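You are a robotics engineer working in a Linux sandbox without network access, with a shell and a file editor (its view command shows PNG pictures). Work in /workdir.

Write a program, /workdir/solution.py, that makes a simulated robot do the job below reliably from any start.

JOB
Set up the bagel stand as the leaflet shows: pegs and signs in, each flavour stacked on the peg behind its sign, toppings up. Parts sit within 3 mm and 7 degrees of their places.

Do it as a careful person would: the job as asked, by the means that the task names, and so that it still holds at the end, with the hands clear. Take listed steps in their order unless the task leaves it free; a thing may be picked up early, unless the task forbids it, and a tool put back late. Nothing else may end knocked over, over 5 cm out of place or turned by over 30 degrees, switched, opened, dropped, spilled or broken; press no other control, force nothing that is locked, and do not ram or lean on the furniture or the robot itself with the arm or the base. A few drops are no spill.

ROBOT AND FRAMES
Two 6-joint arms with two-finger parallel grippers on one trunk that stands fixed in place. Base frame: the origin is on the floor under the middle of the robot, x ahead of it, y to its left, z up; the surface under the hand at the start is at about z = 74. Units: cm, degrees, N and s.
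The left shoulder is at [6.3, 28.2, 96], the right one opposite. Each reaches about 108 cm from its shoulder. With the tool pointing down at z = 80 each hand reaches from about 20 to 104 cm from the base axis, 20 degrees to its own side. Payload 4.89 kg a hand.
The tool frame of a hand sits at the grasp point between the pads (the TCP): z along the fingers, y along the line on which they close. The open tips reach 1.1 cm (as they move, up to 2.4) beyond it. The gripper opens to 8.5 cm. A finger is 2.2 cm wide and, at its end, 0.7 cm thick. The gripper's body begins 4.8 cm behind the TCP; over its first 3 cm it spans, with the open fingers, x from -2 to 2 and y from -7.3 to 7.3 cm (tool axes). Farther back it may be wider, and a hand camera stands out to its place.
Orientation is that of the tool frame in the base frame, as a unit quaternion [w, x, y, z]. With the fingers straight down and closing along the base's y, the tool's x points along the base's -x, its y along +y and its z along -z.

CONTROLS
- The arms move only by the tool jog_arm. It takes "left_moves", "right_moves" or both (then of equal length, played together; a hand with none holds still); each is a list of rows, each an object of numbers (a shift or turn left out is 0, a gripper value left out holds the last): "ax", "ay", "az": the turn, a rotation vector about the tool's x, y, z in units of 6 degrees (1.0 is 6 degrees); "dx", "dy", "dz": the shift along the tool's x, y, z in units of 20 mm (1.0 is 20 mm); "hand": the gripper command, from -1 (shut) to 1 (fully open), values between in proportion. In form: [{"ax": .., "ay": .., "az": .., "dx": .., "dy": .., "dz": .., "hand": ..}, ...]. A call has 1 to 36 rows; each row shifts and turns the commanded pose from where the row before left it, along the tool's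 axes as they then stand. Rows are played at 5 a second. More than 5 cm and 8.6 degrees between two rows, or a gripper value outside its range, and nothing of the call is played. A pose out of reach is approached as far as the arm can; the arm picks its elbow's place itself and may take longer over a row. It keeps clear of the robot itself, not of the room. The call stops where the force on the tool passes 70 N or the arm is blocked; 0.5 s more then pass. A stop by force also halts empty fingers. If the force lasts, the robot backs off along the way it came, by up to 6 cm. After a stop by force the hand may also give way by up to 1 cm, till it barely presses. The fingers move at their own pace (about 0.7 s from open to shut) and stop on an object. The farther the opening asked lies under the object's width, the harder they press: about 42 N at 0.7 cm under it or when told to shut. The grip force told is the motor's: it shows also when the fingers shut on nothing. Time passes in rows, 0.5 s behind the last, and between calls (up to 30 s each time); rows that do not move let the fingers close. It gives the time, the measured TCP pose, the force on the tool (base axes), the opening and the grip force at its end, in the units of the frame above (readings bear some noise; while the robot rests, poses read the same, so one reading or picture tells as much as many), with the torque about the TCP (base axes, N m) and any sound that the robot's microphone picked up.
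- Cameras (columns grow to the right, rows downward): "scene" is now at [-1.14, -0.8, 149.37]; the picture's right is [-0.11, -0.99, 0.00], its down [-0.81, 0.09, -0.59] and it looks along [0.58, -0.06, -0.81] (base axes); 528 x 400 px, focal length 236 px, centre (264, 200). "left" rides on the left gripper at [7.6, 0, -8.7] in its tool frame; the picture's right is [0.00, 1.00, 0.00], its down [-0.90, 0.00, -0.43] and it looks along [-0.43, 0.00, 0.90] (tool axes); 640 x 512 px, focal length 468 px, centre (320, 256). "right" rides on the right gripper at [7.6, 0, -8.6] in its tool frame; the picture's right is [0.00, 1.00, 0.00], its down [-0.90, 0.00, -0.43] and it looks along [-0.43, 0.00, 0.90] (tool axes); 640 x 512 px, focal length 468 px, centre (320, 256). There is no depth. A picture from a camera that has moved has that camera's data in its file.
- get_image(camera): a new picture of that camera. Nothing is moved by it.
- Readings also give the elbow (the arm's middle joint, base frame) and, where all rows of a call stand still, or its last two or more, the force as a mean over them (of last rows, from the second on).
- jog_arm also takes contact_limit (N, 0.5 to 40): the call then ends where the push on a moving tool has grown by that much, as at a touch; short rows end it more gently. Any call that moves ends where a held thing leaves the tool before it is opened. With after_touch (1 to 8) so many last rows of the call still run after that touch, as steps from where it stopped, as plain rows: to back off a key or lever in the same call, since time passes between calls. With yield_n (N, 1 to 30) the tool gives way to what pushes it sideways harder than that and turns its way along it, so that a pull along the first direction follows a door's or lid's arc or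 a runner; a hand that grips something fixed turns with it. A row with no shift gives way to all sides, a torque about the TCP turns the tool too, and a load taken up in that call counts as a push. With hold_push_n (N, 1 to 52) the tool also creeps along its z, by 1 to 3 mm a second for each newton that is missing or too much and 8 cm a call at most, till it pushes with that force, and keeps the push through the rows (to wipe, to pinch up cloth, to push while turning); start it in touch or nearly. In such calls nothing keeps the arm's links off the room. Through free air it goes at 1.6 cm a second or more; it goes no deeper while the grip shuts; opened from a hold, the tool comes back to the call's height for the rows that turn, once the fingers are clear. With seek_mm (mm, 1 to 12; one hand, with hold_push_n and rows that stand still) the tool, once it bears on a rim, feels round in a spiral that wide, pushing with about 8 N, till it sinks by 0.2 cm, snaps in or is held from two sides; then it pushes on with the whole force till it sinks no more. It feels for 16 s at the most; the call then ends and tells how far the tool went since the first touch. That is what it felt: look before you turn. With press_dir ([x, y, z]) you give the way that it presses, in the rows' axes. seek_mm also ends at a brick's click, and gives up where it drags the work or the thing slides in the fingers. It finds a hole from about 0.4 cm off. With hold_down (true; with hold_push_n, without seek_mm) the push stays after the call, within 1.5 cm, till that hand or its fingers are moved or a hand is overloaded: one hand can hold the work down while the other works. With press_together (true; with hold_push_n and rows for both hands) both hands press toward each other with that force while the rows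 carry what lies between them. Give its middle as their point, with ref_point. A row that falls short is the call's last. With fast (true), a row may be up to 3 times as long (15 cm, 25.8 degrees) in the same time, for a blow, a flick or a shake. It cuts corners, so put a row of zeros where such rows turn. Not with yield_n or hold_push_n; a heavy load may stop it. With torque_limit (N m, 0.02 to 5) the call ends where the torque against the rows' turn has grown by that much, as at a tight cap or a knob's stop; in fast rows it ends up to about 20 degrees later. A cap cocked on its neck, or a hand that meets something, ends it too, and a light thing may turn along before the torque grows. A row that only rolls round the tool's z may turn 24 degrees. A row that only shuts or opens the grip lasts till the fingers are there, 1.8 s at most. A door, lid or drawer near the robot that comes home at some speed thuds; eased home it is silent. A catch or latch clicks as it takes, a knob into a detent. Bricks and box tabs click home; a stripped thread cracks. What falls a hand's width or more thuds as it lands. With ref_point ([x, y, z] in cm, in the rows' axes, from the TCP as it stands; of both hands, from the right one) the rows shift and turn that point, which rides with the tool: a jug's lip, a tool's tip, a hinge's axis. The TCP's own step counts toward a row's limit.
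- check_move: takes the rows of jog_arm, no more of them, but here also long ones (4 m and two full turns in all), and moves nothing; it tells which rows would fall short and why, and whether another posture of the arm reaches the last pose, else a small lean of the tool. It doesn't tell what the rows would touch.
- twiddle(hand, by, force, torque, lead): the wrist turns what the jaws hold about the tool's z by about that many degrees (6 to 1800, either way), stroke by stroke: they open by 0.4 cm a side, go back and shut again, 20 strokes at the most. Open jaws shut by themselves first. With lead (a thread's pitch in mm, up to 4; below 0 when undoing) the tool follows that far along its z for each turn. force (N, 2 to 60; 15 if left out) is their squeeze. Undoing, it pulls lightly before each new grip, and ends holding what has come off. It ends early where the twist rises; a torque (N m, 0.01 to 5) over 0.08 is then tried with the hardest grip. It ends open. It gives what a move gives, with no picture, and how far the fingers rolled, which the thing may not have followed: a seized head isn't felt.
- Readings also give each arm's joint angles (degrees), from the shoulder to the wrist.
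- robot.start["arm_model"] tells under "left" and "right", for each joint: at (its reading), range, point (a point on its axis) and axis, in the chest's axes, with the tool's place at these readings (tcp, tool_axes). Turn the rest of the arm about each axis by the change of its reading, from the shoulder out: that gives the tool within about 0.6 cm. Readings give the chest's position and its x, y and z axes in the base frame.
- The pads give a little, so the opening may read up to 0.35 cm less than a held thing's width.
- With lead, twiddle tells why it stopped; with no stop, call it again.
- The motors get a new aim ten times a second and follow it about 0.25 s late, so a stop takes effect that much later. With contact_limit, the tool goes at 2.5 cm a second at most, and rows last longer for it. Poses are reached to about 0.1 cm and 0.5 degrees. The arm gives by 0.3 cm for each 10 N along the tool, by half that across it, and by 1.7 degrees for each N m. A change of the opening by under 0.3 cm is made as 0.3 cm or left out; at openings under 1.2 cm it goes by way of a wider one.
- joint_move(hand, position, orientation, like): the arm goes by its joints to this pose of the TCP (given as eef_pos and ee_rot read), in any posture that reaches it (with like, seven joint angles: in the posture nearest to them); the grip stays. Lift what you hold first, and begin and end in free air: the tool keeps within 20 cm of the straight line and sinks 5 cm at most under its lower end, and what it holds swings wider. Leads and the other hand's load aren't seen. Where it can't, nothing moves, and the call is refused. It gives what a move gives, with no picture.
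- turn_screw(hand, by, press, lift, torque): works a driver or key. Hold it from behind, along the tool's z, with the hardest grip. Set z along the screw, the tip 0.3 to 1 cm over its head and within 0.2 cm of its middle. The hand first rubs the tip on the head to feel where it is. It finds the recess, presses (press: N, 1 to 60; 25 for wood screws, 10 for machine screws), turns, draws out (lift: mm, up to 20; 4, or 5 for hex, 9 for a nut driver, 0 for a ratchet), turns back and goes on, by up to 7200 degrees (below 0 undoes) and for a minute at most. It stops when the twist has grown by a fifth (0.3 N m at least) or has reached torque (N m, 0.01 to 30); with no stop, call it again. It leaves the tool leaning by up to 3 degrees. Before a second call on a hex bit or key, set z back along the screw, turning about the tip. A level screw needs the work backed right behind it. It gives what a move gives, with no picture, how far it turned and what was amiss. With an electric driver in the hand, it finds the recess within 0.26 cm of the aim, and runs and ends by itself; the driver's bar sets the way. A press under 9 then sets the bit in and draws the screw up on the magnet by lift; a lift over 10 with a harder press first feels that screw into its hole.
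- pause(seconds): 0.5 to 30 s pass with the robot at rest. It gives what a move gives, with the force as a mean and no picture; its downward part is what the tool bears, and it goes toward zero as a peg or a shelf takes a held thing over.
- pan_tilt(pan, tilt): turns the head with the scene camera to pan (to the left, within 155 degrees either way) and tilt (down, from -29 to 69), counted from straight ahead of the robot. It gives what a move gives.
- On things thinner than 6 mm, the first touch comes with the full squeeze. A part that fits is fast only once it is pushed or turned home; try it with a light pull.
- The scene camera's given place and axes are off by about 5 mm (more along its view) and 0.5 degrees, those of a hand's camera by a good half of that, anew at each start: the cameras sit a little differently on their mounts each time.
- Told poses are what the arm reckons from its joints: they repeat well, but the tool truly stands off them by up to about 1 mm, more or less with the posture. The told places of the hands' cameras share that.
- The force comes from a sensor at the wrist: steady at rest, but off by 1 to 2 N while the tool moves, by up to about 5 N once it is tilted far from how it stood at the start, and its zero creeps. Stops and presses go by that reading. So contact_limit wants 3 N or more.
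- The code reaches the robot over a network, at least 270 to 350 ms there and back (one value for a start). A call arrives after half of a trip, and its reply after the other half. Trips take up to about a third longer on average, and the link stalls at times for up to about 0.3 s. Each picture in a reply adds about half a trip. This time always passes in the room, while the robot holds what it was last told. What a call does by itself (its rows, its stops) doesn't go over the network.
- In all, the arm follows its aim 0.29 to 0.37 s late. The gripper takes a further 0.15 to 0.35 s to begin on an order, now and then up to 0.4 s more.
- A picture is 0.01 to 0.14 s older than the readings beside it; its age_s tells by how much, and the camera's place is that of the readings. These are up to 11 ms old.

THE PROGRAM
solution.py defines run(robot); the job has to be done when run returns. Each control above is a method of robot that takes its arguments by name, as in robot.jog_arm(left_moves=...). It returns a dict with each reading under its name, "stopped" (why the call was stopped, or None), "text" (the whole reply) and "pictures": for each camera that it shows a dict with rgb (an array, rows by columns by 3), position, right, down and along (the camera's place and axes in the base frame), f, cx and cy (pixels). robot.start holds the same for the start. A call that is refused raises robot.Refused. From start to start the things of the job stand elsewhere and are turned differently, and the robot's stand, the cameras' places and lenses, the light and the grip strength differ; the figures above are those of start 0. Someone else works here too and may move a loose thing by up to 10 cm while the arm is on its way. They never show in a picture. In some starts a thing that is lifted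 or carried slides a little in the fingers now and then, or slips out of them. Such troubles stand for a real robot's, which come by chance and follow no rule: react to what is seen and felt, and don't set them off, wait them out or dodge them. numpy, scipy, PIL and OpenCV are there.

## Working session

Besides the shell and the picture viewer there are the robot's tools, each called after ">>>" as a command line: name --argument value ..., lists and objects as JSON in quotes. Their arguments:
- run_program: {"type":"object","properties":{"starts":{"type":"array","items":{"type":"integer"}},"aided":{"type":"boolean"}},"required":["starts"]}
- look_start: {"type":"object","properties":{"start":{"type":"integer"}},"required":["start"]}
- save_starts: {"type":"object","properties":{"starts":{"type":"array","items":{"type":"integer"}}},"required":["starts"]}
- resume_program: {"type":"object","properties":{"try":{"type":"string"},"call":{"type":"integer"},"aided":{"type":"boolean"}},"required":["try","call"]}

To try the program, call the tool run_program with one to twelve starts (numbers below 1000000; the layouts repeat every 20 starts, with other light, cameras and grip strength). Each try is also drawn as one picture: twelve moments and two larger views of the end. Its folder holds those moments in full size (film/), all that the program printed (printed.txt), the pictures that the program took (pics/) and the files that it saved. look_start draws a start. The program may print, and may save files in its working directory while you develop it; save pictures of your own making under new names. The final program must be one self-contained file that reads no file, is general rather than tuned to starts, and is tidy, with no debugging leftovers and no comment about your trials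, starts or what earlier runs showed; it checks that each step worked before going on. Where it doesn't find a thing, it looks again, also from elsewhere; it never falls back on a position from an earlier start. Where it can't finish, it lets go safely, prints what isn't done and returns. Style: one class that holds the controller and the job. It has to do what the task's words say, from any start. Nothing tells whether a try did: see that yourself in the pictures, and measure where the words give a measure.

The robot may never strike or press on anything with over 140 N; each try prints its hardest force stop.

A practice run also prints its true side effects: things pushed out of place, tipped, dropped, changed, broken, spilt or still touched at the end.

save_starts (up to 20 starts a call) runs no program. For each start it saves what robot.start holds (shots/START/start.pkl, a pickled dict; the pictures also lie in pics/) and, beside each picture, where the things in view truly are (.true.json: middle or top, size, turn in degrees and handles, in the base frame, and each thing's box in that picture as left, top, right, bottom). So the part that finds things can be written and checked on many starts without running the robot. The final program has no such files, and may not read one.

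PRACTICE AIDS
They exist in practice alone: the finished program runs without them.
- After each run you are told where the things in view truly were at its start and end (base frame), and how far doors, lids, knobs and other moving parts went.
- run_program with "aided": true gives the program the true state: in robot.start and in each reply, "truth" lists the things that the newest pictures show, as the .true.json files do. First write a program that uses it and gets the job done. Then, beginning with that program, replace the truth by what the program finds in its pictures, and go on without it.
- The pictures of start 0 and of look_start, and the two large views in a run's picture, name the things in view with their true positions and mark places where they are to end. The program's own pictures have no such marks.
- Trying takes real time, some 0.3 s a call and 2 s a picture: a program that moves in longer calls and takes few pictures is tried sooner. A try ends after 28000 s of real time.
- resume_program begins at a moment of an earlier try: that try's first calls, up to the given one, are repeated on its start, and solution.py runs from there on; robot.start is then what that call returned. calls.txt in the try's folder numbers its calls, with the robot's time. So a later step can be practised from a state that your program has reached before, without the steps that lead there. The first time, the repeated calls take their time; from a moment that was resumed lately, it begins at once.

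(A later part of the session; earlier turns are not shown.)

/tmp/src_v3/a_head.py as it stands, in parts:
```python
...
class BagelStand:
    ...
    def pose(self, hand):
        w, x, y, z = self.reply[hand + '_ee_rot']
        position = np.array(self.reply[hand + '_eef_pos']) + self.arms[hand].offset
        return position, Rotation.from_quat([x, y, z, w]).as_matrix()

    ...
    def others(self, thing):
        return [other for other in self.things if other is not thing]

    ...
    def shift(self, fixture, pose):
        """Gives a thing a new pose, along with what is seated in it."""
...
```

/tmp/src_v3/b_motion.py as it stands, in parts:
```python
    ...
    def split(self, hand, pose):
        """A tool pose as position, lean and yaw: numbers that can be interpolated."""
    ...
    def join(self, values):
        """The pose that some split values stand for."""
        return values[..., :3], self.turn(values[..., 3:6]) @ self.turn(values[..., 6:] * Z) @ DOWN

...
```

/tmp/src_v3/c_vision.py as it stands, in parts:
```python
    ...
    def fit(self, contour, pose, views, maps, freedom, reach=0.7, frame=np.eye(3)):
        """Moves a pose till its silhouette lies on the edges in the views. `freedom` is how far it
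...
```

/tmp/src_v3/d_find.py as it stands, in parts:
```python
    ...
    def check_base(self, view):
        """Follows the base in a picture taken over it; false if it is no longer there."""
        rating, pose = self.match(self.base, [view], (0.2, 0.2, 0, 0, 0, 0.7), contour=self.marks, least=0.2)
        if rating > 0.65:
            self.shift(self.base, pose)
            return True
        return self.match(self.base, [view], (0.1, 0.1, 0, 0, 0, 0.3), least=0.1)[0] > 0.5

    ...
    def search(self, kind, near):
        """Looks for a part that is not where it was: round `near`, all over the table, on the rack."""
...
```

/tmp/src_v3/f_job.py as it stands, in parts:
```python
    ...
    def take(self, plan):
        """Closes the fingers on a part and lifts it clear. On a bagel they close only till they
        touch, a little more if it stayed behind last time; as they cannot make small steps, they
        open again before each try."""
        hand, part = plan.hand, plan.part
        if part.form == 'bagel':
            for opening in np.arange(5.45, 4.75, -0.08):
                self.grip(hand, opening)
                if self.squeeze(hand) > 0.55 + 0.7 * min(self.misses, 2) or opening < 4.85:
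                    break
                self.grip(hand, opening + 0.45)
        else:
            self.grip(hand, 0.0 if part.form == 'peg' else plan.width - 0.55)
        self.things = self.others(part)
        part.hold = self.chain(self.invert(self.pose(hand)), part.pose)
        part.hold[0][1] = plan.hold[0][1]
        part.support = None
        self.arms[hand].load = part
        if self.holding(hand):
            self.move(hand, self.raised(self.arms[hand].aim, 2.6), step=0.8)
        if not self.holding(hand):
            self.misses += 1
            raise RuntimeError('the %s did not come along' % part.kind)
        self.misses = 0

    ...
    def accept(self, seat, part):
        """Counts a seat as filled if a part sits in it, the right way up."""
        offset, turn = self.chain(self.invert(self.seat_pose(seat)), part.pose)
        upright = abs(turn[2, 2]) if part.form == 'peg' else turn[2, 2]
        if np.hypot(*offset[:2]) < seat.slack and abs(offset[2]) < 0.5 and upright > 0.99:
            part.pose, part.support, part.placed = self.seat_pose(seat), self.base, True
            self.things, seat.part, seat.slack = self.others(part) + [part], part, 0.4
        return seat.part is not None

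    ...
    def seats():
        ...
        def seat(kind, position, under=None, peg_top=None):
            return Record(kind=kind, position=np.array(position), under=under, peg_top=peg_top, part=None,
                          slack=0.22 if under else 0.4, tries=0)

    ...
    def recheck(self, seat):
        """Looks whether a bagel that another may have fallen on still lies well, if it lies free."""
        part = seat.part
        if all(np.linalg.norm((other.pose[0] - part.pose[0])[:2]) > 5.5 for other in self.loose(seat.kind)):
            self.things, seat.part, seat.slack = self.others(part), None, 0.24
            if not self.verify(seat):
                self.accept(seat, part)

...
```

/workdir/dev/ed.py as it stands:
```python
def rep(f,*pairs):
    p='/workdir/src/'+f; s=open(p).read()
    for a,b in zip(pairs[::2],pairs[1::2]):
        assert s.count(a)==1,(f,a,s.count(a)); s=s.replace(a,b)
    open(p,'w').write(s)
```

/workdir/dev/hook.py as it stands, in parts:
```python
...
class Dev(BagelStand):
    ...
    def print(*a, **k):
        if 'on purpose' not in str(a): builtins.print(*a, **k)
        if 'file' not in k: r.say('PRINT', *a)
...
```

```bash
cd /workdir; python3 - <<'P'
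import re,glob,numpy as np,collections
S=[]
for d in sorted(glob.glob('runs/0[23]*/trace.txt')):
    T=open(d).read().split('\n'); cur=None
    for l in T:
        if 'ATTEMPT' in l:
            cur=dict(run=d.split('/')[1],n=l.split()[0],kind=' '.join(l.split()[3:5]),push=0,seek=0,holds=[],base=None,occ=None); S.append(cur)
        if not cur: continue
        if "'contact_limit': 10" in l or "'contact_limit': 16" in l: cur['push']+=1
        if 'seek_mm' in l: cur['seek']+=1
        m=re.search(r'base check_base .* err \[(.*?)\]',l)
        if m: cur['base']=np.array(m[1].split(),float)
        m=re.search(r'check_hold (\S+) moved \[(.*?)\].* err \[(.*?)\] tilt (\d+)',l)
        if m and cur['base'] is not None: cur['holds'].append((m[1],(np.array(m[3].split(),float)-cur['base']).round(2).tolist(),m[4]))
        m=re.search(r'occupant .* tilt (\d+)',l)
        if m and cur['occ'] is None: cur['occ']=m[1]
for form in ('sign','peg'):
    X=[s for s in S if form in s['kind'] and s['push']]
    print(form,len(X),collections.Counter((s['push'],s['seek']) for s in X))
for s in S:
    if 'sign' in s['kind'] and s['push']>1: print(s['run'],s['n'],s['kind'],s['push'],s['seek'],s['holds'],s['occ'])
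P
```

```text
sign 76 Counter({(1, 0): 58, (1, 1): 6, (3, 0): 5, (4, 1): 4, (2, 0): 2, (6, 1): 1})
peg 74 Counter({(1, 0): 67, (1, 1): 7})
029_start0 941 flax sign 3 0 [('0.67', [-0.13, 0.04, 0.48], '3'), ('0.59', [-0.16, 0.14, 0.43], '3'), ('0.90', [-0.06, 0.11, -0.01], '3')] None
029_start0 1061 sesame sign 3 0 [('0.94', [-0.25, 0.03, 0.16], '1'), ('0.86', [-0.22, 0.07, 0.09], '1'), ('0.91', [-0.2, 0.05, 0.11], '1')] None
029_start0 1166 beetroot sign 4 1 [('1.00', [0.11, -0.06, -0.13], '1'), ('1.00', [0.06, -0.03, -0.2], '1'), ('1.00', [0.02, -0.11, -0.17], '1'), ('1.00', [0.05, -0.08, -0.23], '1')] None
029_start6 1048 beetroot sign 3 0 [('0.99', [0.23, 0.11, 0.15], '0'), ('0.72', [0.47, 0.24, -0.09], '2'), ('0.54', [0.52, 0.16, -0.12], '2')] None
030_start1 1234 flax sign 2 0 [('0.94', [-0.09, -0.1, -0.1], '0'), ('0.96', [-0.1, -0.17, -0.14], '0')] 0
030_start1 1260 sesame sign 6 1 [('1.00', [-0.09, -0.06, -0.01], '0'), ('1.00', [-0.05, -0.05, -0.03], '0'), ('1.00', [-0.05, -0.1, -0.07], '0'), ('1.00', [-0.07, -0.08, -0.04], '1'), ('0.50', [-0.13, 0.08, -0.18], '5'), ('0.53', [-0.08, 0.01, -0.18], '5')] None
030_start1 1332 beetroot sign 4 1 [('1.00', [-0.1, 0.07, -0.04], '0'), ('1.00', [-0.04, 0.03, -0.02], '0'), ('1.00', [-0.14, 0.08, -0.05], '0'), ('1.00', [-0.14, 0.04, 0.02], '0')] 4
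030_start8 1447 flax sign 3 0 [('0.85', [0.0, -0.04, 0.11], '0'), ('0.88', [1.08, -0.02, 0.03], '2'), ('0.95', [0.83, -0.02, 0.08], '1')] 0
030_start8 1518 sesame sign 4 1 [('0.97', [-0.06, 0.01, 0.05], '1'), ('0.97', [0.0, 0.05, 0.03], '2'), ('1.00', [-0.01, 0.03, 0.03], '1'), ('0.98', [-0.01, -0.03, 0.01], '1')] 0
033_start206 376 sesame sign 3 0 [('1.00', [0.12, 0.1, 0.22], '0'), ('0.45', [0.15, 0.13, 0.08], '2'), ('0.65', [0.12, 0.04, 0.55], '4')] 5
033_start206 405 beetroot sign 4 1 [('0.82', [0.42, 0.15, 0.17], '1'), ('0.46', [0.61, 0.02, 0.14], '2'), ('0.41', [0.38, 0.16, 0.16], '4'), ('1.00', [0.15, -0.05, -0.26], '6')] 4
033_start211 347 flax sign 2 0 [('0.87', [-0.05, -0.21, -0.11], '1'), ('0.88', [0.05, -0.21, -0.17], '2')] 0
```

```bash
cd /workdir/dev; PYTHONPATH=. python3 - <<'P'
from ed import rep
rep('d_find.py',"""        if rating > 0.65:
            self.shift(self.base, pose)""","""        if rating > 0.65 + 0.25 * min(np.linalg.norm(pose[0] - self.base.pose[0]), 1):
            self.shift(self.base, pose)""")
rep('d_find.py','''        """Follows the base in a picture taken over it; false if it is no longer there."""''',
'''        """Follows the base in a picture taken over it; false if it is no longer there. The farther
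        it seems to have moved, the better its sockets and slots have to fit."""''')
rep('f_job.py',"np.arange(5.45, 4.75, -0.08)","np.arange(5.45, 4.75, -0.065)")
rep('f_job.py',"self.things, seat.part, seat.slack = self.others(part) + [part], part, 0.4","self.things, seat.part, seat.slack = self.others(part) + [part], part, max(seat.slack, 0.26)")
rep('f_job.py',"slack=0.22 if under else 0.4","slack=0.19 if under else 0.4")
rep('f_job.py',"self.things, seat.part, seat.slack = self.others(part), None, 0.24","self.things, seat.part = self.others(part), None")
P
cd ..; grep -n "slack" src/*.py; ./build.sh dev
```

```text
src/f_job.py:23:            slack = 1.0 if back else 0.5
src/f_job.py:27:            if not there or np.linalg.norm(pose[0] - planned) > slack:
src/f_job.py:163:        if np.hypot(*offset[:2]) < seat.slack and abs(offset[2]) < 0.5 and upright > 0.99:
src/f_job.py:165:            self.things, seat.part, seat.slack = self.others(part) + [part], part, max(seat.slack, 0.26)
src/f_job.py:200:            seat.slack = min(seat.slack + 0.04, 0.4)
src/f_job.py:212:                          slack=0.19 if under else 0.4, tries=0)
```

>>> run_program --starts '[214,215,216,217,218,219,220,223,224,225,228,232]' --aided true

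```text
start 214: the program ran to its end; ended at 866 s after 426 calls; force stops 0; side effects: none; picture: runs/034_start214/film.png
truly, at the start (base frame, cm): marble stand base middle [49.7, -6.2, 75.3], turned 141.0 degrees; short peg middle [73.4, -6.5, 79.2], turned -77.0 degrees; flax sign middle [71.1, -16.3, 76.9], turned -77.0 degrees; flax bagel middle [81.0, 20.5, 75.4], turned -76.0 degrees; flax bagel middle [66.4, 24.9, 75.4], turned -6.0 degrees; flax bagel middle [70.9, -34.0, 75.4], turned 30.0 degrees; long peg middle [75.4, -15.3, 80.2], turned -77.0 degrees; sesame sign middle [67.1, 1.3, 76.9], turned -77.0 degrees; sesame bagel middle [64.2, 16.2, 75.4], turned -51.0 degrees; sesame bagel middle [74.8, 27.2, 75.4], turned 19.0 degrees; sesame bagel middle [62.7, -31.1, 75.4], turned 55.0 degrees; sesame bagel middle [55.9, -37.0, 75.4], turned 125.0 degrees; short peg middle [71.4, 2.2, 79.2], turned -77.0 degrees; beetroot sign middle [69.1, -7.5, 76.9], turned -77.0 degrees; beetroot bagel middle [72.6, 18.5, 75.4], turned -26.0 degrees; beetroot bagel middle [54.5, -28.1, 75.4], turned 10.0 degrees
truly, at the end (base frame, cm): marble stand base middle [49.7, -6.2, 75.3], turned 141.0 degrees; short peg middle [41.7, -2.1, 79.6], turned -74.0 degrees; flax sign middle [59.4, -8.3, 77.3], turned 141.0 degrees; flax bagel middle [55.2, -13.2, 77.6], turned -96.0 degrees; flax bagel middle [55.2, -13.3, 79.6], turned -10.0 degrees; flax bagel middle [55.1, -13.3, 81.6], turned 29.0 degrees; long peg middle [48.5, -7.7, 80.6], turned -79.0 degrees; sesame sign middle [52.4, -2.8, 77.3], turned 141.0 degrees; sesame bagel middle [48.3, -7.8, 77.6], turned -38.0 degrees; sesame bagel middle [48.3, -7.7, 79.6], turned 22.0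 degrees; sesame bagel middle [48.3, -7.7, 83.6], turned 53.0 degrees; sesame bagel middle [48.4, -7.7, 81.6], turned 128.0 degrees; short peg middle [55.3, -13.3, 79.6], turned -79.0 degrees; beetroot sign middle [45.6, 2.7, 77.3], turned 141.0 degrees; beetroot bagel middle [41.6, -2.2, 77.6], turned -20.0 degrees; beetroot bagel middle [41.7, -2.2, 79.6], turned 15.0 degrees
The bagel stand is set up.
clock 866 cpu 18 calls 426 pics 114 attempts 16 drops 0

start 215: the program ran to its end; ended at 858 s after 434 calls; force stops 0; side effects: none; picture: runs/034_start215/film.png
truly, at the start (base frame, cm): marble stand base middle [43.3, 4.3, 75.3], turned -12.0 degrees; short peg middle [69.6, -3.1, 79.2], turned -79.0 degrees; flax sign middle [66.9, -12.7, 76.9], turned -79.0 degrees; flax bagel middle [65.9, 26.6, 75.4], turned -83.0 degrees; flax bagel middle [52.0, 32.9, 75.4], turned -13.0 degrees; flax bagel middle [62.7, -23.3, 75.4], turned 55.0 degrees; long peg middle [71.2, -11.9, 80.2], turned -79.0 degrees; sesame sign middle [63.6, 5.0, 76.9], turned -79.0 degrees; sesame bagel middle [48.6, 24.5, 75.4], turned -58.0 degrees; sesame bagel middle [60.6, 34.0, 75.4], turned 12.0 degrees; sesame bagel middle [54.0, -24.2, 75.4], turned 80.0 degrees; sesame bagel middle [50.3, -32.4, 75.4], turned 150.0 degrees; short peg middle [67.9, 5.8, 79.2], turned -79.0 degrees; beetroot sign middle [65.2, -3.9, 76.9], turned -79.0 degrees; beetroot bagel middle [57.3, 25.6, 75.4], turned -33.0 degrees; beetroot bagel middle [45.3, -24.9, 75.4], turned 35.0 degrees
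truly, at the end (base frame, cm): marble stand base middle [43.3, 4.3, 75.3], turned -12.0 degrees; short peg middle [52.4, 4.4, 79.6], turned -77.0 degrees; flax sign middle [33.8, 1.9, 77.3], turned -12.0 degrees; flax bagel middle [35.3, 8.2, 77.6], turned -68.0 degrees; flax bagel middle [35.2, 8.1, 79.6], turned -14.0 degrees; flax bagel middle [35.2, 8.1, 81.6], turned 72.0 degrees; long peg middle [43.8, 6.2, 80.6], turned -77.0 degrees; sesame sign middle [42.4, 0.0, 77.3], turned -12.0 degrees; sesame bagel middle [43.8, 6.3, 79.6], turned -60.0 degrees; sesame bagel middle [43.8, 6.2, 77.6], turned 16.0 degrees; sesame bagel middle [43.8, 6.2, 83.6], turned 87.0 degrees; sesame bagel middle [43.8, 6.2, 81.6], turned 154.0 degrees; beetroot sign middle [51.1, -1.9, 77.3], turned -12.0 degrees; beetroot bagel middle [52.4, 4.4, 77.6], turned -32.0 degrees; beetroot bagel middle [52.4, 4.3, 79.6], turned 41.0 degrees; beetroot bagel middle [52.3, 4.4, 81.6], turned 100.0 degrees
The bagel stand is set up.
clock 858 cpu 19 calls 434 pics 114 attempts 16 drops 0

start 216: the program ran to its end; ended at 870 s after 415 calls; force stops 0; side effects: none; picture: runs/034_start216/film.png
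truly, at the start (base frame, cm): marble stand base middle [34.3, -6.0, 75.3], turned 141.0 degrees; short peg middle [61.1, -3.2, 79.2], turned -104.0 degrees; flax sign middle [54.6, -10.8, 76.9], turned -104.0 degrees; flax bagel middle [56.5, 18.5, 75.4], turned -93.0 degrees; flax bagel middle [43.9, 27.1, 75.4], turned -23.0 degrees; flax bagel middle [68.8, -25.3, 75.4], turned 56.0 degrees; long peg middle [58.9, -11.9, 80.2], turned -104.0 degrees; sesame sign middle [59.0, 6.6, 76.9], turned -104.0 degrees; sesame bagel middle [39.2, 19.4, 75.4], turned -68.0 degrees; sesame bagel middle [52.5, 26.7, 75.4], turned 2.0 degrees; sesame bagel middle [60.1, -26.2, 75.4], turned 81.0 degrees; sesame bagel middle [56.5, -34.4, 75.4], turned 151.0 degrees; short peg middle [63.3, 5.6, 79.2], turned -104.0 degrees; beetroot sign middle [56.8, -2.1, 76.9], turned -104.0 degrees; beetroot bagel middle [47.8, 19.1, 75.4], turned -43.0 degrees; beetroot bagel middle [51.4, -27.0, 75.4], turned 36.0 degrees
truly, at the end (base frame, cm): marble stand base middle [34.3, -6.0, 75.3], turned 141.0 degrees; short peg middle [26.2, -2.2, 79.6], turned -104.0 degrees; flax sign middle [43.9, -8.0, 77.3], turned 141.0 degrees; flax bagel middle [39.9, -13.0, 77.6], turned -105.0 degrees; flax bagel middle [39.9, -13.0, 79.6], turned -32.0 degrees; flax bagel middle [40.0, -13.1, 81.6], turned 52.0 degrees; long peg middle [33.0, -7.6, 80.6], turned -108.0 degrees; sesame sign middle [37.0, -2.5, 77.3], turned 141.0 degrees; sesame bagel middle [33.1, -7.5, 77.6], turned -45.0 degrees; sesame bagel middle [33.1, -7.6, 79.6], turned 7.0 degrees; sesame bagel middle [33.1, -7.6, 83.6], turned 74.0 degrees; sesame bagel middle [33.1, -7.6, 81.6], turned 149.0 degrees; short peg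 middle [39.9, -13.1, 79.6], turned -104.0 degrees; beetroot sign middle [30.1, 2.9, 77.3], turned 142.0 degrees; beetroot bagel middle [26.2, -2.1, 77.6], turned -42.0 degrees; beetroot bagel middle [26.3, -2.1, 81.6], turned 80.0 degrees
The bagel stand is set up.
clock 869 cpu 22 calls 415 pics 121 attempts 17 drops 0

start 217: the program ran to its end; ended at 774 s after 402 calls; force stops 0; side effects: none; picture: runs/034_start217/film.png
truly, at the start (base frame, cm): marble stand base middle [42.7, 1.4, 75.3], turned -142.0 degrees; short peg middle [69.0, 2.4, 79.2], turned -86.0 degrees; flax sign middle [65.2, -6.8, 76.9], turned -86.0 degrees; flax bagel middle [70.7, 22.5, 75.4], turned -87.0 degrees; flax bagel middle [57.2, 29.8, 75.4], turned -17.0 degrees; flax bagel middle [69.4, -21.5, 75.4], turned 70.0 degrees; long peg middle [69.6, -6.5, 80.2], turned -86.0 degrees; sesame sign middle [63.9, 11.1, 76.9], turned -86.0 degrees; sesame bagel middle [53.3, 21.7, 75.4], turned -62.0 degrees; sesame bagel middle [65.9, 30.3, 75.4], turned 8.0 degrees; sesame bagel middle [61.2, -24.6, 75.4], turned 95.0 degrees; sesame bagel middle [59.8, -33.4, 75.4], turned 165.0 degrees; short peg middle [68.3, 11.4, 79.2], turned -86.0 degrees; beetroot sign middle [64.6, 2.1, 76.9], turned -86.0 degrees; beetroot bagel middle [62.0, 22.2, 75.4], turned -37.0 degrees; beetroot bagel middle [53.1, -27.5, 75.4], turned 50.0 degrees
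truly, at the end (base frame, cm): marble stand base middle [42.7, 1.4, 75.3], turned -142.0 degrees; short peg middle [36.9, -5.6, 79.6], turned -88.0 degrees; flax sign middle [47.0, 10.3, 77.3], turned -143.0 degrees; flax bagel middle [50.9, 5.2, 77.6], turned -30.0 degrees; flax bagel middle [50.8, 5.2, 79.6], turned -13.0 degrees; flax bagel middle [51.0, 5.1, 81.6], turned 90.0 degrees; long peg middle [43.9, -0.2, 80.6], turned -83.0 degrees; sesame sign middle [40.0, 4.9, 77.3], turned -142.0 degrees; sesame bagel middle [43.9, -0.2, 77.6], turned -89.0 degrees; sesame bagel middle [44.0, -0.2, 79.6], turned 10.0 degrees; sesame bagel middle [43.9, -0.3, 83.6], turned 138.0 degrees; sesame bagel middle [43.9, -0.2, 81.6], turned -161.0 degrees; short peg middle [50.9, 5.1, 79.6], turned -83.0 degrees; beetroot sign middle [33.1, -0.6, 77.3], turned -142.0 degrees; beetroot bagel middle [37.0, -5.5, 77.6], turned -56.0 degrees; beetroot bagel middle [36.9, -5.5, 79.6], turned 63.0 degrees
The bagel stand is set up.
clock 774 cpu 19 calls 402 pics 114 attempts 16 drops 0

start 218: the program ran to its end; ended at 849 s after 418 calls; force stops 0; side effects: none; picture: runs/034_start218/film.png
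truly, at the start (base frame, cm): marble stand base middle [50.6, -8.3, 75.3], turned 178.0 degrees; short peg middle [79.8, -3.3, 79.2], turned -90.0 degrees; flax sign middle [75.4, -12.4, 76.9], turned -90.0 degrees; flax bagel middle [71.6, 23.6, 75.4], turned -77.0 degrees; flax bagel middle [57.1, 28.3, 75.4], turned -7.0 degrees; flax bagel middle [70.9, -25.9, 75.4], turned 52.0 degrees; long peg middle [79.8, -12.3, 80.2], turned -90.0 degrees; sesame sign middle [75.3, 5.6, 76.9], turned -90.0 degrees; sesame bagel middle [54.7, 19.6, 75.4], turned -52.0 degrees; sesame bagel middle [65.5, 30.4, 75.4], turned 18.0 degrees; sesame bagel middle [62.2, -26.4, 75.4], turned 77.0 degrees; sesame bagel middle [58.1, -34.4, 75.4], turned 147.0 degrees; beetroot sign middle [75.4, -3.4, 76.9], turned -90.0 degrees; beetroot bagel middle [63.2, 21.7, 75.4], turned -27.0 degrees; beetroot bagel middle [53.5, -26.6, 75.4], turned 32.0 degrees; beetroot bagel middle [66.8, -34.1, 75.4], turned 102.0 degrees
truly, at the end (base frame, cm): marble stand base middle [50.6, -8.3, 75.3], turned 178.0 degrees; short peg middle [41.7, -10.0, 79.6], turned -87.0 degrees; flax sign middle [59.6, -4.3, 77.3], turned 177.0 degrees; flax bagel middle [59.3, -10.6, 79.6], turned -81.0 degrees; flax bagel middle [59.3, -10.7, 77.6], turned -4.0 degrees; flax bagel middle [59.3, -10.7, 81.6], turned 45.0 degrees; long peg middle [50.6, -10.3, 80.6], turned -87.0 degrees; sesame sign middle [50.8, -3.9, 77.3], turned 178.0 degrees; sesame bagel middle [50.5, -10.3, 77.6], turned -46.0 degrees; sesame bagel middle [50.6, -10.4, 79.6], turned 18.0 degrees; sesame bagel middle [50.6, -10.3, 83.6], turned 72.0 degrees; sesame bagel middle [50.6, -10.3, 81.6], turned 143.0 degrees; short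 peg middle [59.4, -10.7, 79.6], turned -92.0 degrees; beetroot sign middle [42.0, -3.6, 77.3], turned 178.0 degrees; beetroot bagel middle [41.8, -10.0, 77.6], turned -54.0 degrees; beetroot bagel middle [41.8, -10.0, 81.6], turned 28.0 degrees
The bagel stand is set up.
clock 849 cpu 18 calls 418 pics 114 attempts 16 drops 0

start 219: the program ran to its end; ended at 842 s after 424 calls; force stops 0; side effects: none; picture: runs/034_start219/film.png
truly, at the start (base frame, cm): marble stand base middle [48.9, -4.6, 75.3], turned -104.0 degrees; short peg middle [66.7, -6.8, 79.2], turned -93.0 degrees; flax sign middle [61.8, -15.5, 76.9], turned -93.0 degrees; flax bagel middle [71.5, 18.1, 75.4], turned -92.0 degrees; flax bagel middle [58.7, 26.4, 75.4], turned -22.0 degrees; flax bagel middle [70.4, -32.2, 75.4], turned 36.0 degrees; long peg middle [66.2, -15.7, 80.2], turned -93.0 degrees; sesame sign middle [62.9, 2.5, 76.9], turned -93.0 degrees; sesame bagel middle [54.1, 18.7, 75.4], turned -67.0 degrees; sesame bagel middle [67.4, 26.2, 75.4], turned 3.0 degrees; sesame bagel middle [62.0, -30.3, 75.4], turned 61.0 degrees; sesame bagel middle [55.8, -36.8, 75.4], turned 131.0 degrees; short peg middle [67.3, 2.2, 79.2], turned -93.0 degrees; beetroot sign middle [62.4, -6.5, 76.9], turned -93.0 degrees; beetroot bagel middle [62.8, 18.5, 75.4], turned -42.0 degrees; beetroot bagel middle [53.5, -28.1, 75.4], turned 16.0 degrees
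truly, at the end (base frame, cm): marble stand base middle [48.9, -4.6, 75.3], turned -104.0 degrees; short peg middle [48.8, -13.6, 79.6], turned -94.0 degrees; flax sign middle [46.8, 5.0, 77.3], turned -104.0 degrees; flax bagel middle [53.0, 3.4, 79.6], turned -117.0 degrees; flax bagel middle [53.1, 3.3, 77.6], turned -23.0 degrees; flax bagel middle [53.0, 3.4, 81.6], turned 33.0 degrees; long peg middle [50.9, -5.1, 80.6], turned -94.0 degrees; sesame sign middle [44.7, -3.6, 77.3], turned -104.0 degrees; sesame bagel middle [50.9, -5.1, 77.6], turned -50.0 degrees; sesame bagel middle [50.9, -5.2, 79.6], turned -5.0 degrees; sesame bagel middle [50.8, -5.1, 83.6], turned 55.0 degrees; sesame bagel middle [50.9, -5.1, 81.6], turned 126.0 degrees; short peg middle [53.0, 3.4, 79.6], turned -91.0 degrees; beetroot sign middle [42.6, -12.1, 77.3], turned -104.0 degrees; beetroot bagel middle [48.7, -13.7, 77.6], turned -38.0 degrees; beetroot bagel middle [48.8, -13.6, 79.6], turned 17.0 degrees
The bagel stand is set up.
clock 842 cpu 18 calls 424 pics 114 attempts 16 drops 0

start 220: the program ran to its end; ended at 867 s after 451 calls; force stops 0; side effects: none; picture: runs/034_start220/film.png
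truly, at the start (base frame, cm): marble stand base middle [48.8, -6.0, 75.3], turned -84.0 degrees; short peg middle [65.7, -4.5, 79.2], turned -86.0 degrees; flax sign middle [62.0, -13.8, 76.9], turned -86.0 degrees; flax bagel middle [55.9, 19.7, 75.4], turned -86.0 degrees; flax bagel middle [42.3, 26.7, 75.4], turned -16.0 degrees; flax bagel middle [64.7, -28.0, 75.4], turned 62.0 degrees; long peg middle [66.4, -13.5, 80.2], turned -86.0 degrees; sesame sign middle [60.7, 4.2, 76.9], turned -86.0 degrees; sesame bagel middle [38.5, 18.5, 75.4], turned -61.0 degrees; sesame bagel middle [50.9, 27.4, 75.4], turned 9.0 degrees; sesame bagel middle [56.3, -29.9, 75.4], turned 87.0 degrees; sesame bagel middle [53.6, -38.4, 75.4], turned 157.0 degrees; short peg middle [65.1, 4.5, 79.2], turned -86.0 degrees; beetroot sign middle [61.4, -4.8, 76.9], turned -86.0 degrees; beetroot bagel middle [47.2, 19.2, 75.4], turned -36.0 degrees; beetroot bagel middle [47.7, -31.6, 75.4], turned 42.0 degrees
truly, at the end (base frame, cm): marble stand base middle [48.8, -6.0, 75.3], turned -84.0 degrees; short peg middle [51.8, -14.6, 79.6], turned -89.0 degrees; flax sign middle [43.5, 2.2, 77.3], turned -84.0 degrees; flax bagel middle [49.8, 2.9, 77.6], turned 32.0 degrees; flax bagel middle [49.8, 2.9, 79.6], turned -14.0 degrees; flax bagel middle [49.8, 2.9, 81.6], turned 63.0 degrees; long peg middle [50.8, -5.8, 80.6], turned -89.0 degrees; sesame sign middle [44.5, -6.5, 77.3], turned -83.0 degrees; sesame bagel middle [50.8, -5.8, 77.6], turned -38.0 degrees; sesame bagel middle [50.8, -5.8, 79.6], turned 14.0 degrees; sesame bagel middle [50.7, -5.8, 81.6], turned 119.0 degrees; sesame bagel middle [50.7, -5.8, 83.6], turned -163.0 degrees; short peg middle [49.9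, 2.9, 79.6], turned -84.0 degrees; beetroot sign middle [45.4, -15.2, 77.3], turned -84.0 degrees; beetroot bagel middle [51.7, -14.5, 77.6], turned -37.0 degrees; beetroot bagel middle [51.8, -14.5, 79.6], turned 39.0 degrees
flax bagel: the flax bagel did not come along
The bagel stand is set up.
clock 867 cpu 21 calls 451 pics 126 attempts 17 drops 0

start 223: the program ran to its end; ended at 803 s after 400 calls; force stops 0; side effects: none; picture: runs/034_start223/film.png
truly, at the start (base frame, cm): marble stand base middle [51.0, -2.3, 75.3], turned -28.0 degrees; short peg middle [77.9, -9.0, 79.2], turned -111.0 degrees; flax sign middle [70.6, -15.9, 76.9], turned -111.0 degrees; flax bagel middle [78.9, 21.8, 75.4], turned -78.0 degrees; flax bagel middle [64.5, 26.9, 75.4], turned -8.0 degrees; flax bagel middle [72.5, -29.2, 75.4], turned 57.0 degrees; long peg middle [74.7, -17.5, 80.2], turned -111.0 degrees; sesame sign middle [77.0, 0.9, 76.9], turned -111.0 degrees; sesame bagel middle [61.9, 18.2, 75.4], turned -53.0 degrees; sesame bagel middle [73.0, 28.7, 75.4], turned 17.0 degrees; sesame bagel middle [63.9, -30.4, 75.4], turned 82.0 degrees; sesame bagel middle [60.4, -38.7, 75.4], turned 152.0 degrees; short peg middle [81.1, -0.6, 79.2], turned -111.0 degrees; beetroot sign middle [73.8, -7.5, 76.9], turned -111.0 degrees; beetroot bagel middle [70.4, 20.1, 75.4], turned -28.0 degrees; beetroot bagel middle [55.2, -31.3, 75.4], turned 37.0 degrees
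truly, at the end (base frame, cm): marble stand base middle [51.0, -2.3, 75.3], turned -28.0 degrees; short peg middle [59.8, -4.7, 79.6], turned -125.0 degrees; flax sign middle [41.3, -2.1, 77.3], turned -28.0 degrees; flax bagel middle [44.1, 3.6, 79.6], turned -119.0 degrees; flax bagel middle [44.3, 3.6, 77.6], turned -14.0 degrees; flax bagel middle [44.3, 3.5, 81.6], turned 58.0 degrees; long peg middle [52.0, -0.6, 80.6], turned -109.0 degrees; sesame sign middle [49.0, -6.2, 77.3], turned -28.0 degrees; sesame bagel middle [52.0, -0.5, 77.6], turned -62.0 degrees; sesame bagel middle [52.0, -0.5, 79.6], turned 18.0 degrees; sesame bagel middle [52.0, -0.6, 83.6], turned 78.0 degrees; sesame bagel middle [51.9, -0.6, 81.6], turned -150.0 degrees; beetroot sign middle [56.8, -10.3, 77.3], turned -28.0 degrees; beetroot bagel middle [59.7, -4.7, 77.6], turned -36.0 degrees; beetroot bagel middle [59.8, -4.8, 79.6], turned 37.0 degrees; beetroot bagel middle [59.7, -4.7, 81.6], turned 153.0 degrees
The bagel stand is set up.
clock 803 cpu 18 calls 400 pics 114 attempts 16 drops 0

start 224: the program ran to its end; ended at 889 s after 454 calls; force stops 0; side effects: none; picture: runs/034_start224/film.png
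truly, at the start (base frame, cm): marble stand base middle [46.5, 0.8, 75.3], turned -3.0 degrees; short peg middle [73.7, 4.1, 79.2], turned -94.0 degrees; flax sign middle [68.7, -4.5, 76.9], turned -94.0 degrees; flax bagel middle [56.1, 24.1, 75.4], turned -103.0 degrees; flax bagel middle [45.1, 34.6, 75.4], turned -33.0 degrees; flax bagel middle [65.4, -23.6, 75.4], turned 68.0 degrees; long peg middle [73.1, -4.9, 80.2], turned -94.0 degrees; sesame sign middle [70.0, 13.4, 76.9], turned -94.0 degrees; sesame bagel middle [39.1, 27.9, 75.4], turned -78.0 degrees; sesame bagel middle [53.6, 32.8, 75.4], turned -8.0 degrees; sesame bagel middle [57.2, -26.4, 75.4], turned 93.0 degrees; sesame bagel middle [55.4, -35.2, 75.4], turned 163.0 degrees; short peg middle [74.3, 13.1, 79.2], turned -94.0 degrees; beetroot sign middle [69.3, 4.4, 76.9], turned -94.0 degrees; beetroot bagel middle [47.7, 26.1, 75.4], turned -53.0 degrees; beetroot bagel middle [48.9, -29.1, 75.4], turned 48.0 degrees
truly, at the end (base frame, cm): marble stand base middle [46.5, 0.8, 75.3], turned -3.0 degrees; short peg middle [55.4, 2.3, 79.6], turned -98.0 degrees; flax sign middle [37.5, -3.1, 77.3], turned -3.0 degrees; flax bagel middle [37.9, 3.1, 77.6], turned -57.0 degrees; flax bagel middle [37.9, 3.2, 79.6], turned -51.0 degrees; flax bagel middle [37.8, 3.2, 81.6], turned 71.0 degrees; long peg middle [46.6, 2.8, 80.6], turned -93.0 degrees; sesame sign middle [46.3, -3.6, 77.3], turned -3.0 degrees; sesame bagel middle [46.6, 2.7, 77.6], turned -77.0 degrees; sesame bagel middle [46.6, 2.7, 79.6], turned -14.0 degrees; sesame bagel middle [46.7, 2.8, 83.6], turned 133.0 degrees; sesame bagel middle [46.7, 2.8, 81.6], turned -155.0 degrees; short peg middle [37.8, 3.2, 79.6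], turned 89.0 degrees; beetroot sign middle [55.1, -4.0, 77.3], turned -3.0 degrees; beetroot bagel middle [55.4, 2.2, 77.6], turned -51.0 degrees; beetroot bagel middle [55.4, 2.4, 79.6], turned 54.0 degrees
short peg: the short peg slipped out
The bagel stand is set up.
clock 888 cpu 22 calls 454 pics 124 attempts 17 drops 0

start 225: the program ran to its end; ended at 859 s after 446 calls; force stops 0; side effects: none; picture: runs/034_start225/film.png
truly, at the start (base frame, cm): marble stand base middle [51.7, -10.4, 75.3], turned -93.0 degrees; short peg middle [72.8, -8.2, 79.2], turned -78.0 degrees; flax sign middle [70.4, -17.9, 76.9], turned -78.0 degrees; flax bagel middle [72.0, 16.3, 75.4], turned -77.0 degrees; flax bagel middle [57.5, 21.1, 75.4], turned -7.0 degrees; flax bagel middle [60.6, -31.2, 75.4], turned 75.0 degrees; long peg middle [74.7, -17.0, 80.2], turned -78.0 degrees; sesame sign middle [66.7, -0.3, 76.9], turned -78.0 degrees; sesame bagel middle [55.0, 12.4, 75.4], turned -52.0 degrees; sesame bagel middle [65.9, 23.1, 75.4], turned 18.0 degrees; sesame bagel middle [52.8, -35.0, 75.4], turned 100.0 degrees; sesame bagel middle [52.1, -44.0, 75.4], turned 170.0 degrees; short peg middle [71.0, 0.6, 79.2], turned -78.0 degrees; beetroot sign middle [68.5, -9.1, 76.9], turned -78.0 degrees; beetroot bagel middle [63.5, 14.4, 75.4], turned -27.0 degrees; beetroot bagel middle [44.9, -38.7, 75.4], turned 55.0 degrees
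truly, at the end (base frame, cm): marble stand base middle [51.7, -10.4, 75.3], turned -93.0 degrees; short peg middle [53.3, -19.2, 79.6], turned -83.0 degrees; flax sign middle [47.8, -1.3, 77.3], turned -93.0 degrees; flax bagel middle [54.1, -1.7, 79.6], turned -83.0 degrees; flax bagel middle [54.2, -1.6, 77.6], turned 1.0 degrees; flax bagel middle [54.1, -1.7, 81.6], turned 81.0 degrees; long peg middle [53.7, -10.5, 80.6], turned -73.0 degrees; sesame sign middle [47.3, -10.2, 77.3], turned -93.0 degrees; sesame bagel middle [53.8, -10.4, 77.6], turned -40.0 degrees; sesame bagel middle [53.8, -10.4, 79.6], turned 28.0 degrees; sesame bagel middle [53.7, -10.5, 81.6], turned 116.0 degrees; sesame bagel middle [53.7, -10.5, 83.6], turned -170.0 degrees; short peg middle [54.2, -1.7, 79.6], turned -78.0 degrees; beetroot sign middle [46.9, -18.9, 77.3], turned -93.0 degrees; beetroot bagel middle [53.3, -19.3, 77.6], turned -30.0 degrees; beetroot bagel middle [53.2, -19.2, 81.6], turned 63.0 degrees
The bagel stand is set up.
clock 858 cpu 19 calls 446 pics 116 attempts 16 drops 0

start 228: the program ran to its end; ended at 897 s after 441 calls; force stops 0; side effects: none; picture: runs/034_start228/film.png
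truly, at the start (base frame, cm): marble stand base middle [54.8, 1.9, 75.3], turned 177.0 degrees; short peg middle [84.3, -0.3, 79.2], turned -101.0 degrees; flax sign middle [78.3, -8.3, 76.9], turned -101.0 degrees; flax bagel middle [82.1, 23.7, 75.4], turned -81.0 degrees; flax bagel middle [68.0, 29.5, 75.4], turned -11.0 degrees; flax bagel middle [69.3, -21.3, 75.4], turned 72.0 degrees; long peg middle [82.6, -9.1, 80.2], turned -101.0 degrees; sesame sign middle [81.7, 9.4, 76.9], turned -101.0 degrees; sesame bagel middle [64.9, 21.0, 75.4], turned -56.0 degrees; sesame bagel middle [76.5, 30.9, 75.4], turned 14.0 degrees; sesame bagel middle [61.3, -24.7, 75.4], turned 97.0 degrees; sesame bagel middle [60.2, -33.5, 75.4], turned 167.0 degrees; short peg middle [86.0, 8.6, 79.2], turned -101.0 degrees; beetroot sign middle [80.0, 0.5, 76.9], turned -101.0 degrees; beetroot bagel middle [73.5, 22.5, 75.4], turned -31.0 degrees; beetroot bagel middle [53.2, -27.8, 75.4], turned 52.0 degrees
truly, at the end (base frame, cm): marble stand base middle [54.8, 1.9, 75.3], turned 177.0 degrees; short peg middle [46.0, 0.4, 79.6], turned -109.0 degrees; flax sign middle [63.9, 5.9, 77.3], turned 177.0 degrees; flax bagel middle [63.5, -0.6, 77.6], turned -81.0 degrees; flax bagel middle [63.5, -0.5, 79.6], turned -6.0 degrees; flax bagel middle [63.6, -0.5, 81.6], turned 69.0 degrees; long peg middle [54.8, -0.1, 80.6], turned -104.0 degrees; sesame sign middle [55.0, 6.3, 77.3], turned 177.0 degrees; sesame bagel middle [54.7, -0.1, 77.6], turned -88.0 degrees; sesame bagel middle [54.8, 0.0, 79.6], turned 11.0 degrees; sesame bagel middle [54.7, -0.1, 83.6], turned 116.0 degrees; sesame bagel middle [54.7, 0.0, 81.6], turned -157.0 degrees; short peg middle [63.5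, -0.5, 79.6], turned -102.0 degrees; beetroot sign middle [46.3, 6.9, 77.3], turned 177.0 degrees; beetroot bagel middle [46.0, 0.4, 77.6], turned -67.0 degrees; beetroot bagel middle [45.9, 0.3, 79.6], turned 53.0 degrees
The bagel stand is set up.
clock 897 cpu 20 calls 441 pics 117 attempts 16 drops 0

start 232: the program ran to its end; ended at 967 s after 483 calls; force stops 0; side effects: none; picture: runs/034_start232/film.png
truly, at the start (base frame, cm): marble stand base middle [50.2, -10.5, 75.3], turned 53.0 degrees; short peg middle [73.9, -11.0, 79.2], turned -86.0 degrees; flax sign middle [70.2, -20.3, 76.9], turned -86.0 degrees; flax bagel middle [70.9, 10.5, 75.4], turned -98.0 degrees; flax bagel middle [59.1, 20.2, 75.4], turned -28.0 degrees; flax bagel middle [61.1, -35.8, 75.4], turned 40.0 degrees; long peg middle [74.6, -20.0, 80.2], turned -86.0 degrees; sesame sign middle [68.8, -2.4, 76.9], turned -86.0 degrees; sesame bagel middle [53.7, 13.0, 75.4], turned -73.0 degrees; sesame bagel middle [67.7, 19.0, 75.4], turned -3.0 degrees; sesame bagel middle [52.5, -34.4, 75.4], turned 65.0 degrees; sesame bagel middle [46.9, -41.3, 75.4], turned 135.0 degrees; short peg middle [73.2, -2.0, 79.2], turned -86.0 degrees; beetroot sign middle [69.5, -11.4, 76.9], turned -86.0 degrees; beetroot bagel middle [62.3, 11.8, 75.4], turned -48.0 degrees; beetroot bagel middle [44.0, -32.8, 75.4], turned 20.0 degrees
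truly, at the end (base frame, cm): marble stand base middle [50.2, -10.5, 75.3], turned 53.0 degrees; short peg middle [54.0, -2.3, 79.6], turned -78.0 degrees; flax sign middle [48.4, -20.1, 77.3], turned 52.0 degrees; flax bagel middle [43.3, -16.2, 79.6], turned -74.0 degrees; flax bagel middle [43.4, -16.4, 77.6], turned -30.0 degrees; flax bagel middle [43.3, -16.3, 81.6], turned 61.0 degrees; long peg middle [48.6, -9.3, 80.6], turned -86.0 degrees; sesame sign middle [53.7, -13.1, 77.3], turned 53.0 degrees; sesame bagel middle [48.6, -9.3, 77.6], turned -79.0 degrees; sesame bagel middle [48.7, -9.3, 79.6], turned -1.0 degrees; sesame bagel middle [48.6, -9.2, 81.6], turned 63.0 degrees; sesame bagel middle [48.7, -9.3, 83.6], turned 131.0 degrees; short peg middle [43.3, -16.3, 79.6], turned -82.0 degrees; beetroot sign middle [59.1, -6.1, 77.3], turned 53.0 degrees; beetroot bagel middle [53.8, -2.3, 77.6], turned -68.0 degrees; beetroot bagel middle [53.9, -2.3, 79.6], turned 22.0 degrees
long peg: the long peg slipped out
The bagel stand is set up.
clock 967 cpu 23 calls 483 pics 129 attempts 17 drops 0
```

```bash
cd /workdir; python3 dev/sum.py 034
```

```text
== 034_start214 426 The bagel stand is set up. | 426 clock 866 cpu 18 calls 426 pics 114 attempts 16 drops 0
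   min base-bas:0.08 hold-bag:0.58 hold-peg:1.00 hold-sig:0.93 oach-bag:0.74 oach-peg:0.58 oach-sig:0.93 seeks [] maxgrip 1.9
   base moved [0. 0. 0.] b00:12 b01:8 b02:18 b10:15 b11:15 b12:7 b13:15 b20:2 b21:10 p0:2 p1:8 p2:15 s0:9/3 s1:7 s2:6/3
== 034_start215 434 The bagel stand is set up. | 434 clock 858 cpu 19 calls 434 pics 114 attempts 16 drops 0
   min base-bas:0.16 hold-bag:0.57 hold-peg:0.98 hold-sig:0.82 oach-bag:0.79 oach-peg:0.62 oach-sig:0.92 seeks [] maxgrip 1.9
   base moved [0. 0. 0.] b00:22 b01:9 b02:9 b10:10 b11:9 b12:10 b13:10 b20:8 b21:15 p0:2 p1:10 p2:8 s0:8 s1:2 s2:13
== 034_start216 415 The bagel stand is set up. | 415 clock 869 cpu 22 calls 415 pics 121 attempts 17 drops 0
   min base-bas:0.04 hold-bag:0.62 hold-peg:1.00 hold-sig:0.94 oach-bag:0.08 oach-peg:0.60 oach-sig:0.98 seeks [] maxgrip 1.6
   base moved [0. 0. 0.] b00:9 b01:9 b02:12 b10:8 b11:7 b12:7 b13:7 b20:8 b22:13 p0:2 p1:6 p2:18 s0:12 s1:11 s2:14
== 034_start217 402 The bagel stand is set up. | 402 clock 774 cpu 19 calls 402 pics 114 attempts 16 drops 0
   min base-bas:0.41 hold-bag:0.51 hold-peg:0.97 hold-sig:0.97 oach-bag:0.79 oach-peg:0.49 oach-sig:0.99 seeks [] maxgrip 1.9
   base moved [0. 0. 0.] b00:5 b01:8 b02:20 b10:4 b11:7 b12:4 b13:13 b20:9 b21:13 p0:15 p1:4 p2:10 s0:8 s1:3 s2:7/3
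== 034_start218 418 The bagel stand is set up. | 418 clock 849 cpu 18 calls 418 pics 114 attempts 16 drops 0
   min base-bas:0.04 hold-bag:0.52 hold-peg:0.88 hold-sig:0.98 oach-bag:0.72 oach-peg:0.67 oach-sig:0.90 seeks ['51', '91'] maxgrip 2.0
   base moved [0. 0. 0.] b00:10 b01:3 b02:10 b10:3 b11:12 b12:7 b13:7 b20:6 b21:6 b22:6 p0:12 p1:7 p2:4 s0:10 s1:5 s2:4
== 034_start219 424 The bagel stand is set up. | 424 clock 842 cpu 18 calls 424 pics 114 attempts 16 drops 0
   min base-bas:0.16 hold-bag:0.42 hold-peg:0.99 hold-sig:0.72 oach-bag:0.71 oach-peg:0.75 oach-sig:0.90 seeks [] maxgrip 1.7
   base moved [0. 0. 0.] b00:20 b01:6 b02:6 b10:6 b11:13 b12:6 b13:4 b20:8 b21:9 p0:6 p1:6 p2:9 s0:4 s1:9 s2:10
== 034_start220 104 flax bagel: the flax bagel did not come along | 451 The bagel stand is set up. | 451 clock 867 cpu 21 calls 451 pics 126 attempts 17 drops 0
   min base-bas:0.42 hold-bag:0.55 hold-peg:0.97 hold-sig:0.92 oach-bag:0.77 oach-peg:0.49 oach-sig:0.98 seeks [] maxgrip 1.7
   base moved [0. 0. 0.] b00:9 b01:9 b02:9 b10:1 b11:1 b12:9 b13:9 b20:4 b21:10 p0:7 p1:1 p2:11 s0:9 s1:9 s2:6
== 034_start223 400 The bagel stand is set up. | 400 clock 803 cpu 18 calls 400 pics 114 attempts 16 drops 0
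   min base-bas:0.24 hold-bag:0.67 hold-peg:1.00 hold-sig:0.83 oach-bag:0.73 oach-peg:0.52 oach-sig:0.97 seeks [] maxgrip 1.9
   base moved [0. 0. 0.] b00:13 b01:7 b02:16 b10:7 b11:7 b12:8 b13:9 b20:4 b21:16 p0:13 p1:9 p2:10 s0:14 s1:7 s2:10
== 034_start224 45 short peg: the short peg slipped out | 454 The bagel stand is set up. | 454 clock 888 cpu 22 calls 454 pics 124 attempts 17 drops 0
   min base-bas:0.16 hold-bag:0.66 hold-peg:0.30 hold-sig:0.92 oach-bag:0.84 oach-peg:0.70 oach-sig:0.97 seeks [] maxgrip 1.7
   base moved [0. 0. 0.] b00:18 b01:10 b02:6 b10:10 b11:10 b12:10 b13:10 b20:14 b21:6 p0:6/180 p1:1 p2:4 s0:4 s1:3 s2:7
== 034_start225 446 The bagel stand is set up. | 446 clock 858 cpu 19 calls 446 pics 116 attempts 16 drops 0
   min base-bas:0.33 hold-bag:0.51 hold-peg:0.98 hold-sig:0.91 oach-bag:0.73 oach-peg:0.63 oach-sig:1.00 seeks [] maxgrip 2.1
   base moved [0. 0. 0.] b00:12 b01:6 b02:6 b10:15 b11:15 b12:1 b13:1 b20:6 b22:10 p0:5 p1:1 p2:11 s0:9 s1:3 s2:8
== 034_start228 441 The bagel stand is set up. | 441 clock 897 cpu 20 calls 441 pics 117 attempts 16 drops 0
   min base-bas:0.30 hold-bag:0.58 hold-peg:1.00 hold-sig:0.97 oach-bag:0.74 oach-peg:0.56 oach-sig:0.99 seeks ['53'] maxgrip 5.1
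   base moved [0. 0. 0.] b00:5 b01:6 b02:13 b10:1 b11:14 b12:10 b13:1 b20:10 b21:6 b22:10 p0:6 p1:10 p2:10 s0:11 s1:3 s2:16/3
== 034_start232 65 long peg: the long peg slipped out | 483 The bagel stand is set up. | 483 clock 967 cpu 23 calls 483 pics 129 attempts 17 drops 0
   min base-bas:0.08 hold-bag:0.58 hold-peg:0.70 hold-sig:0.77 oach-bag:0.83 oach-peg:0.67 oach-sig:0.99 seeks ['119'] maxgrip 1.9
   base moved [0. 0. 0.] b00:12 b01:12 b02:3 b10:0 b11:10 b12:10 b13:10 b20:10 b21:3 p0:3 p1:0 p2:11 s0:8 s1:5 s2:9
```

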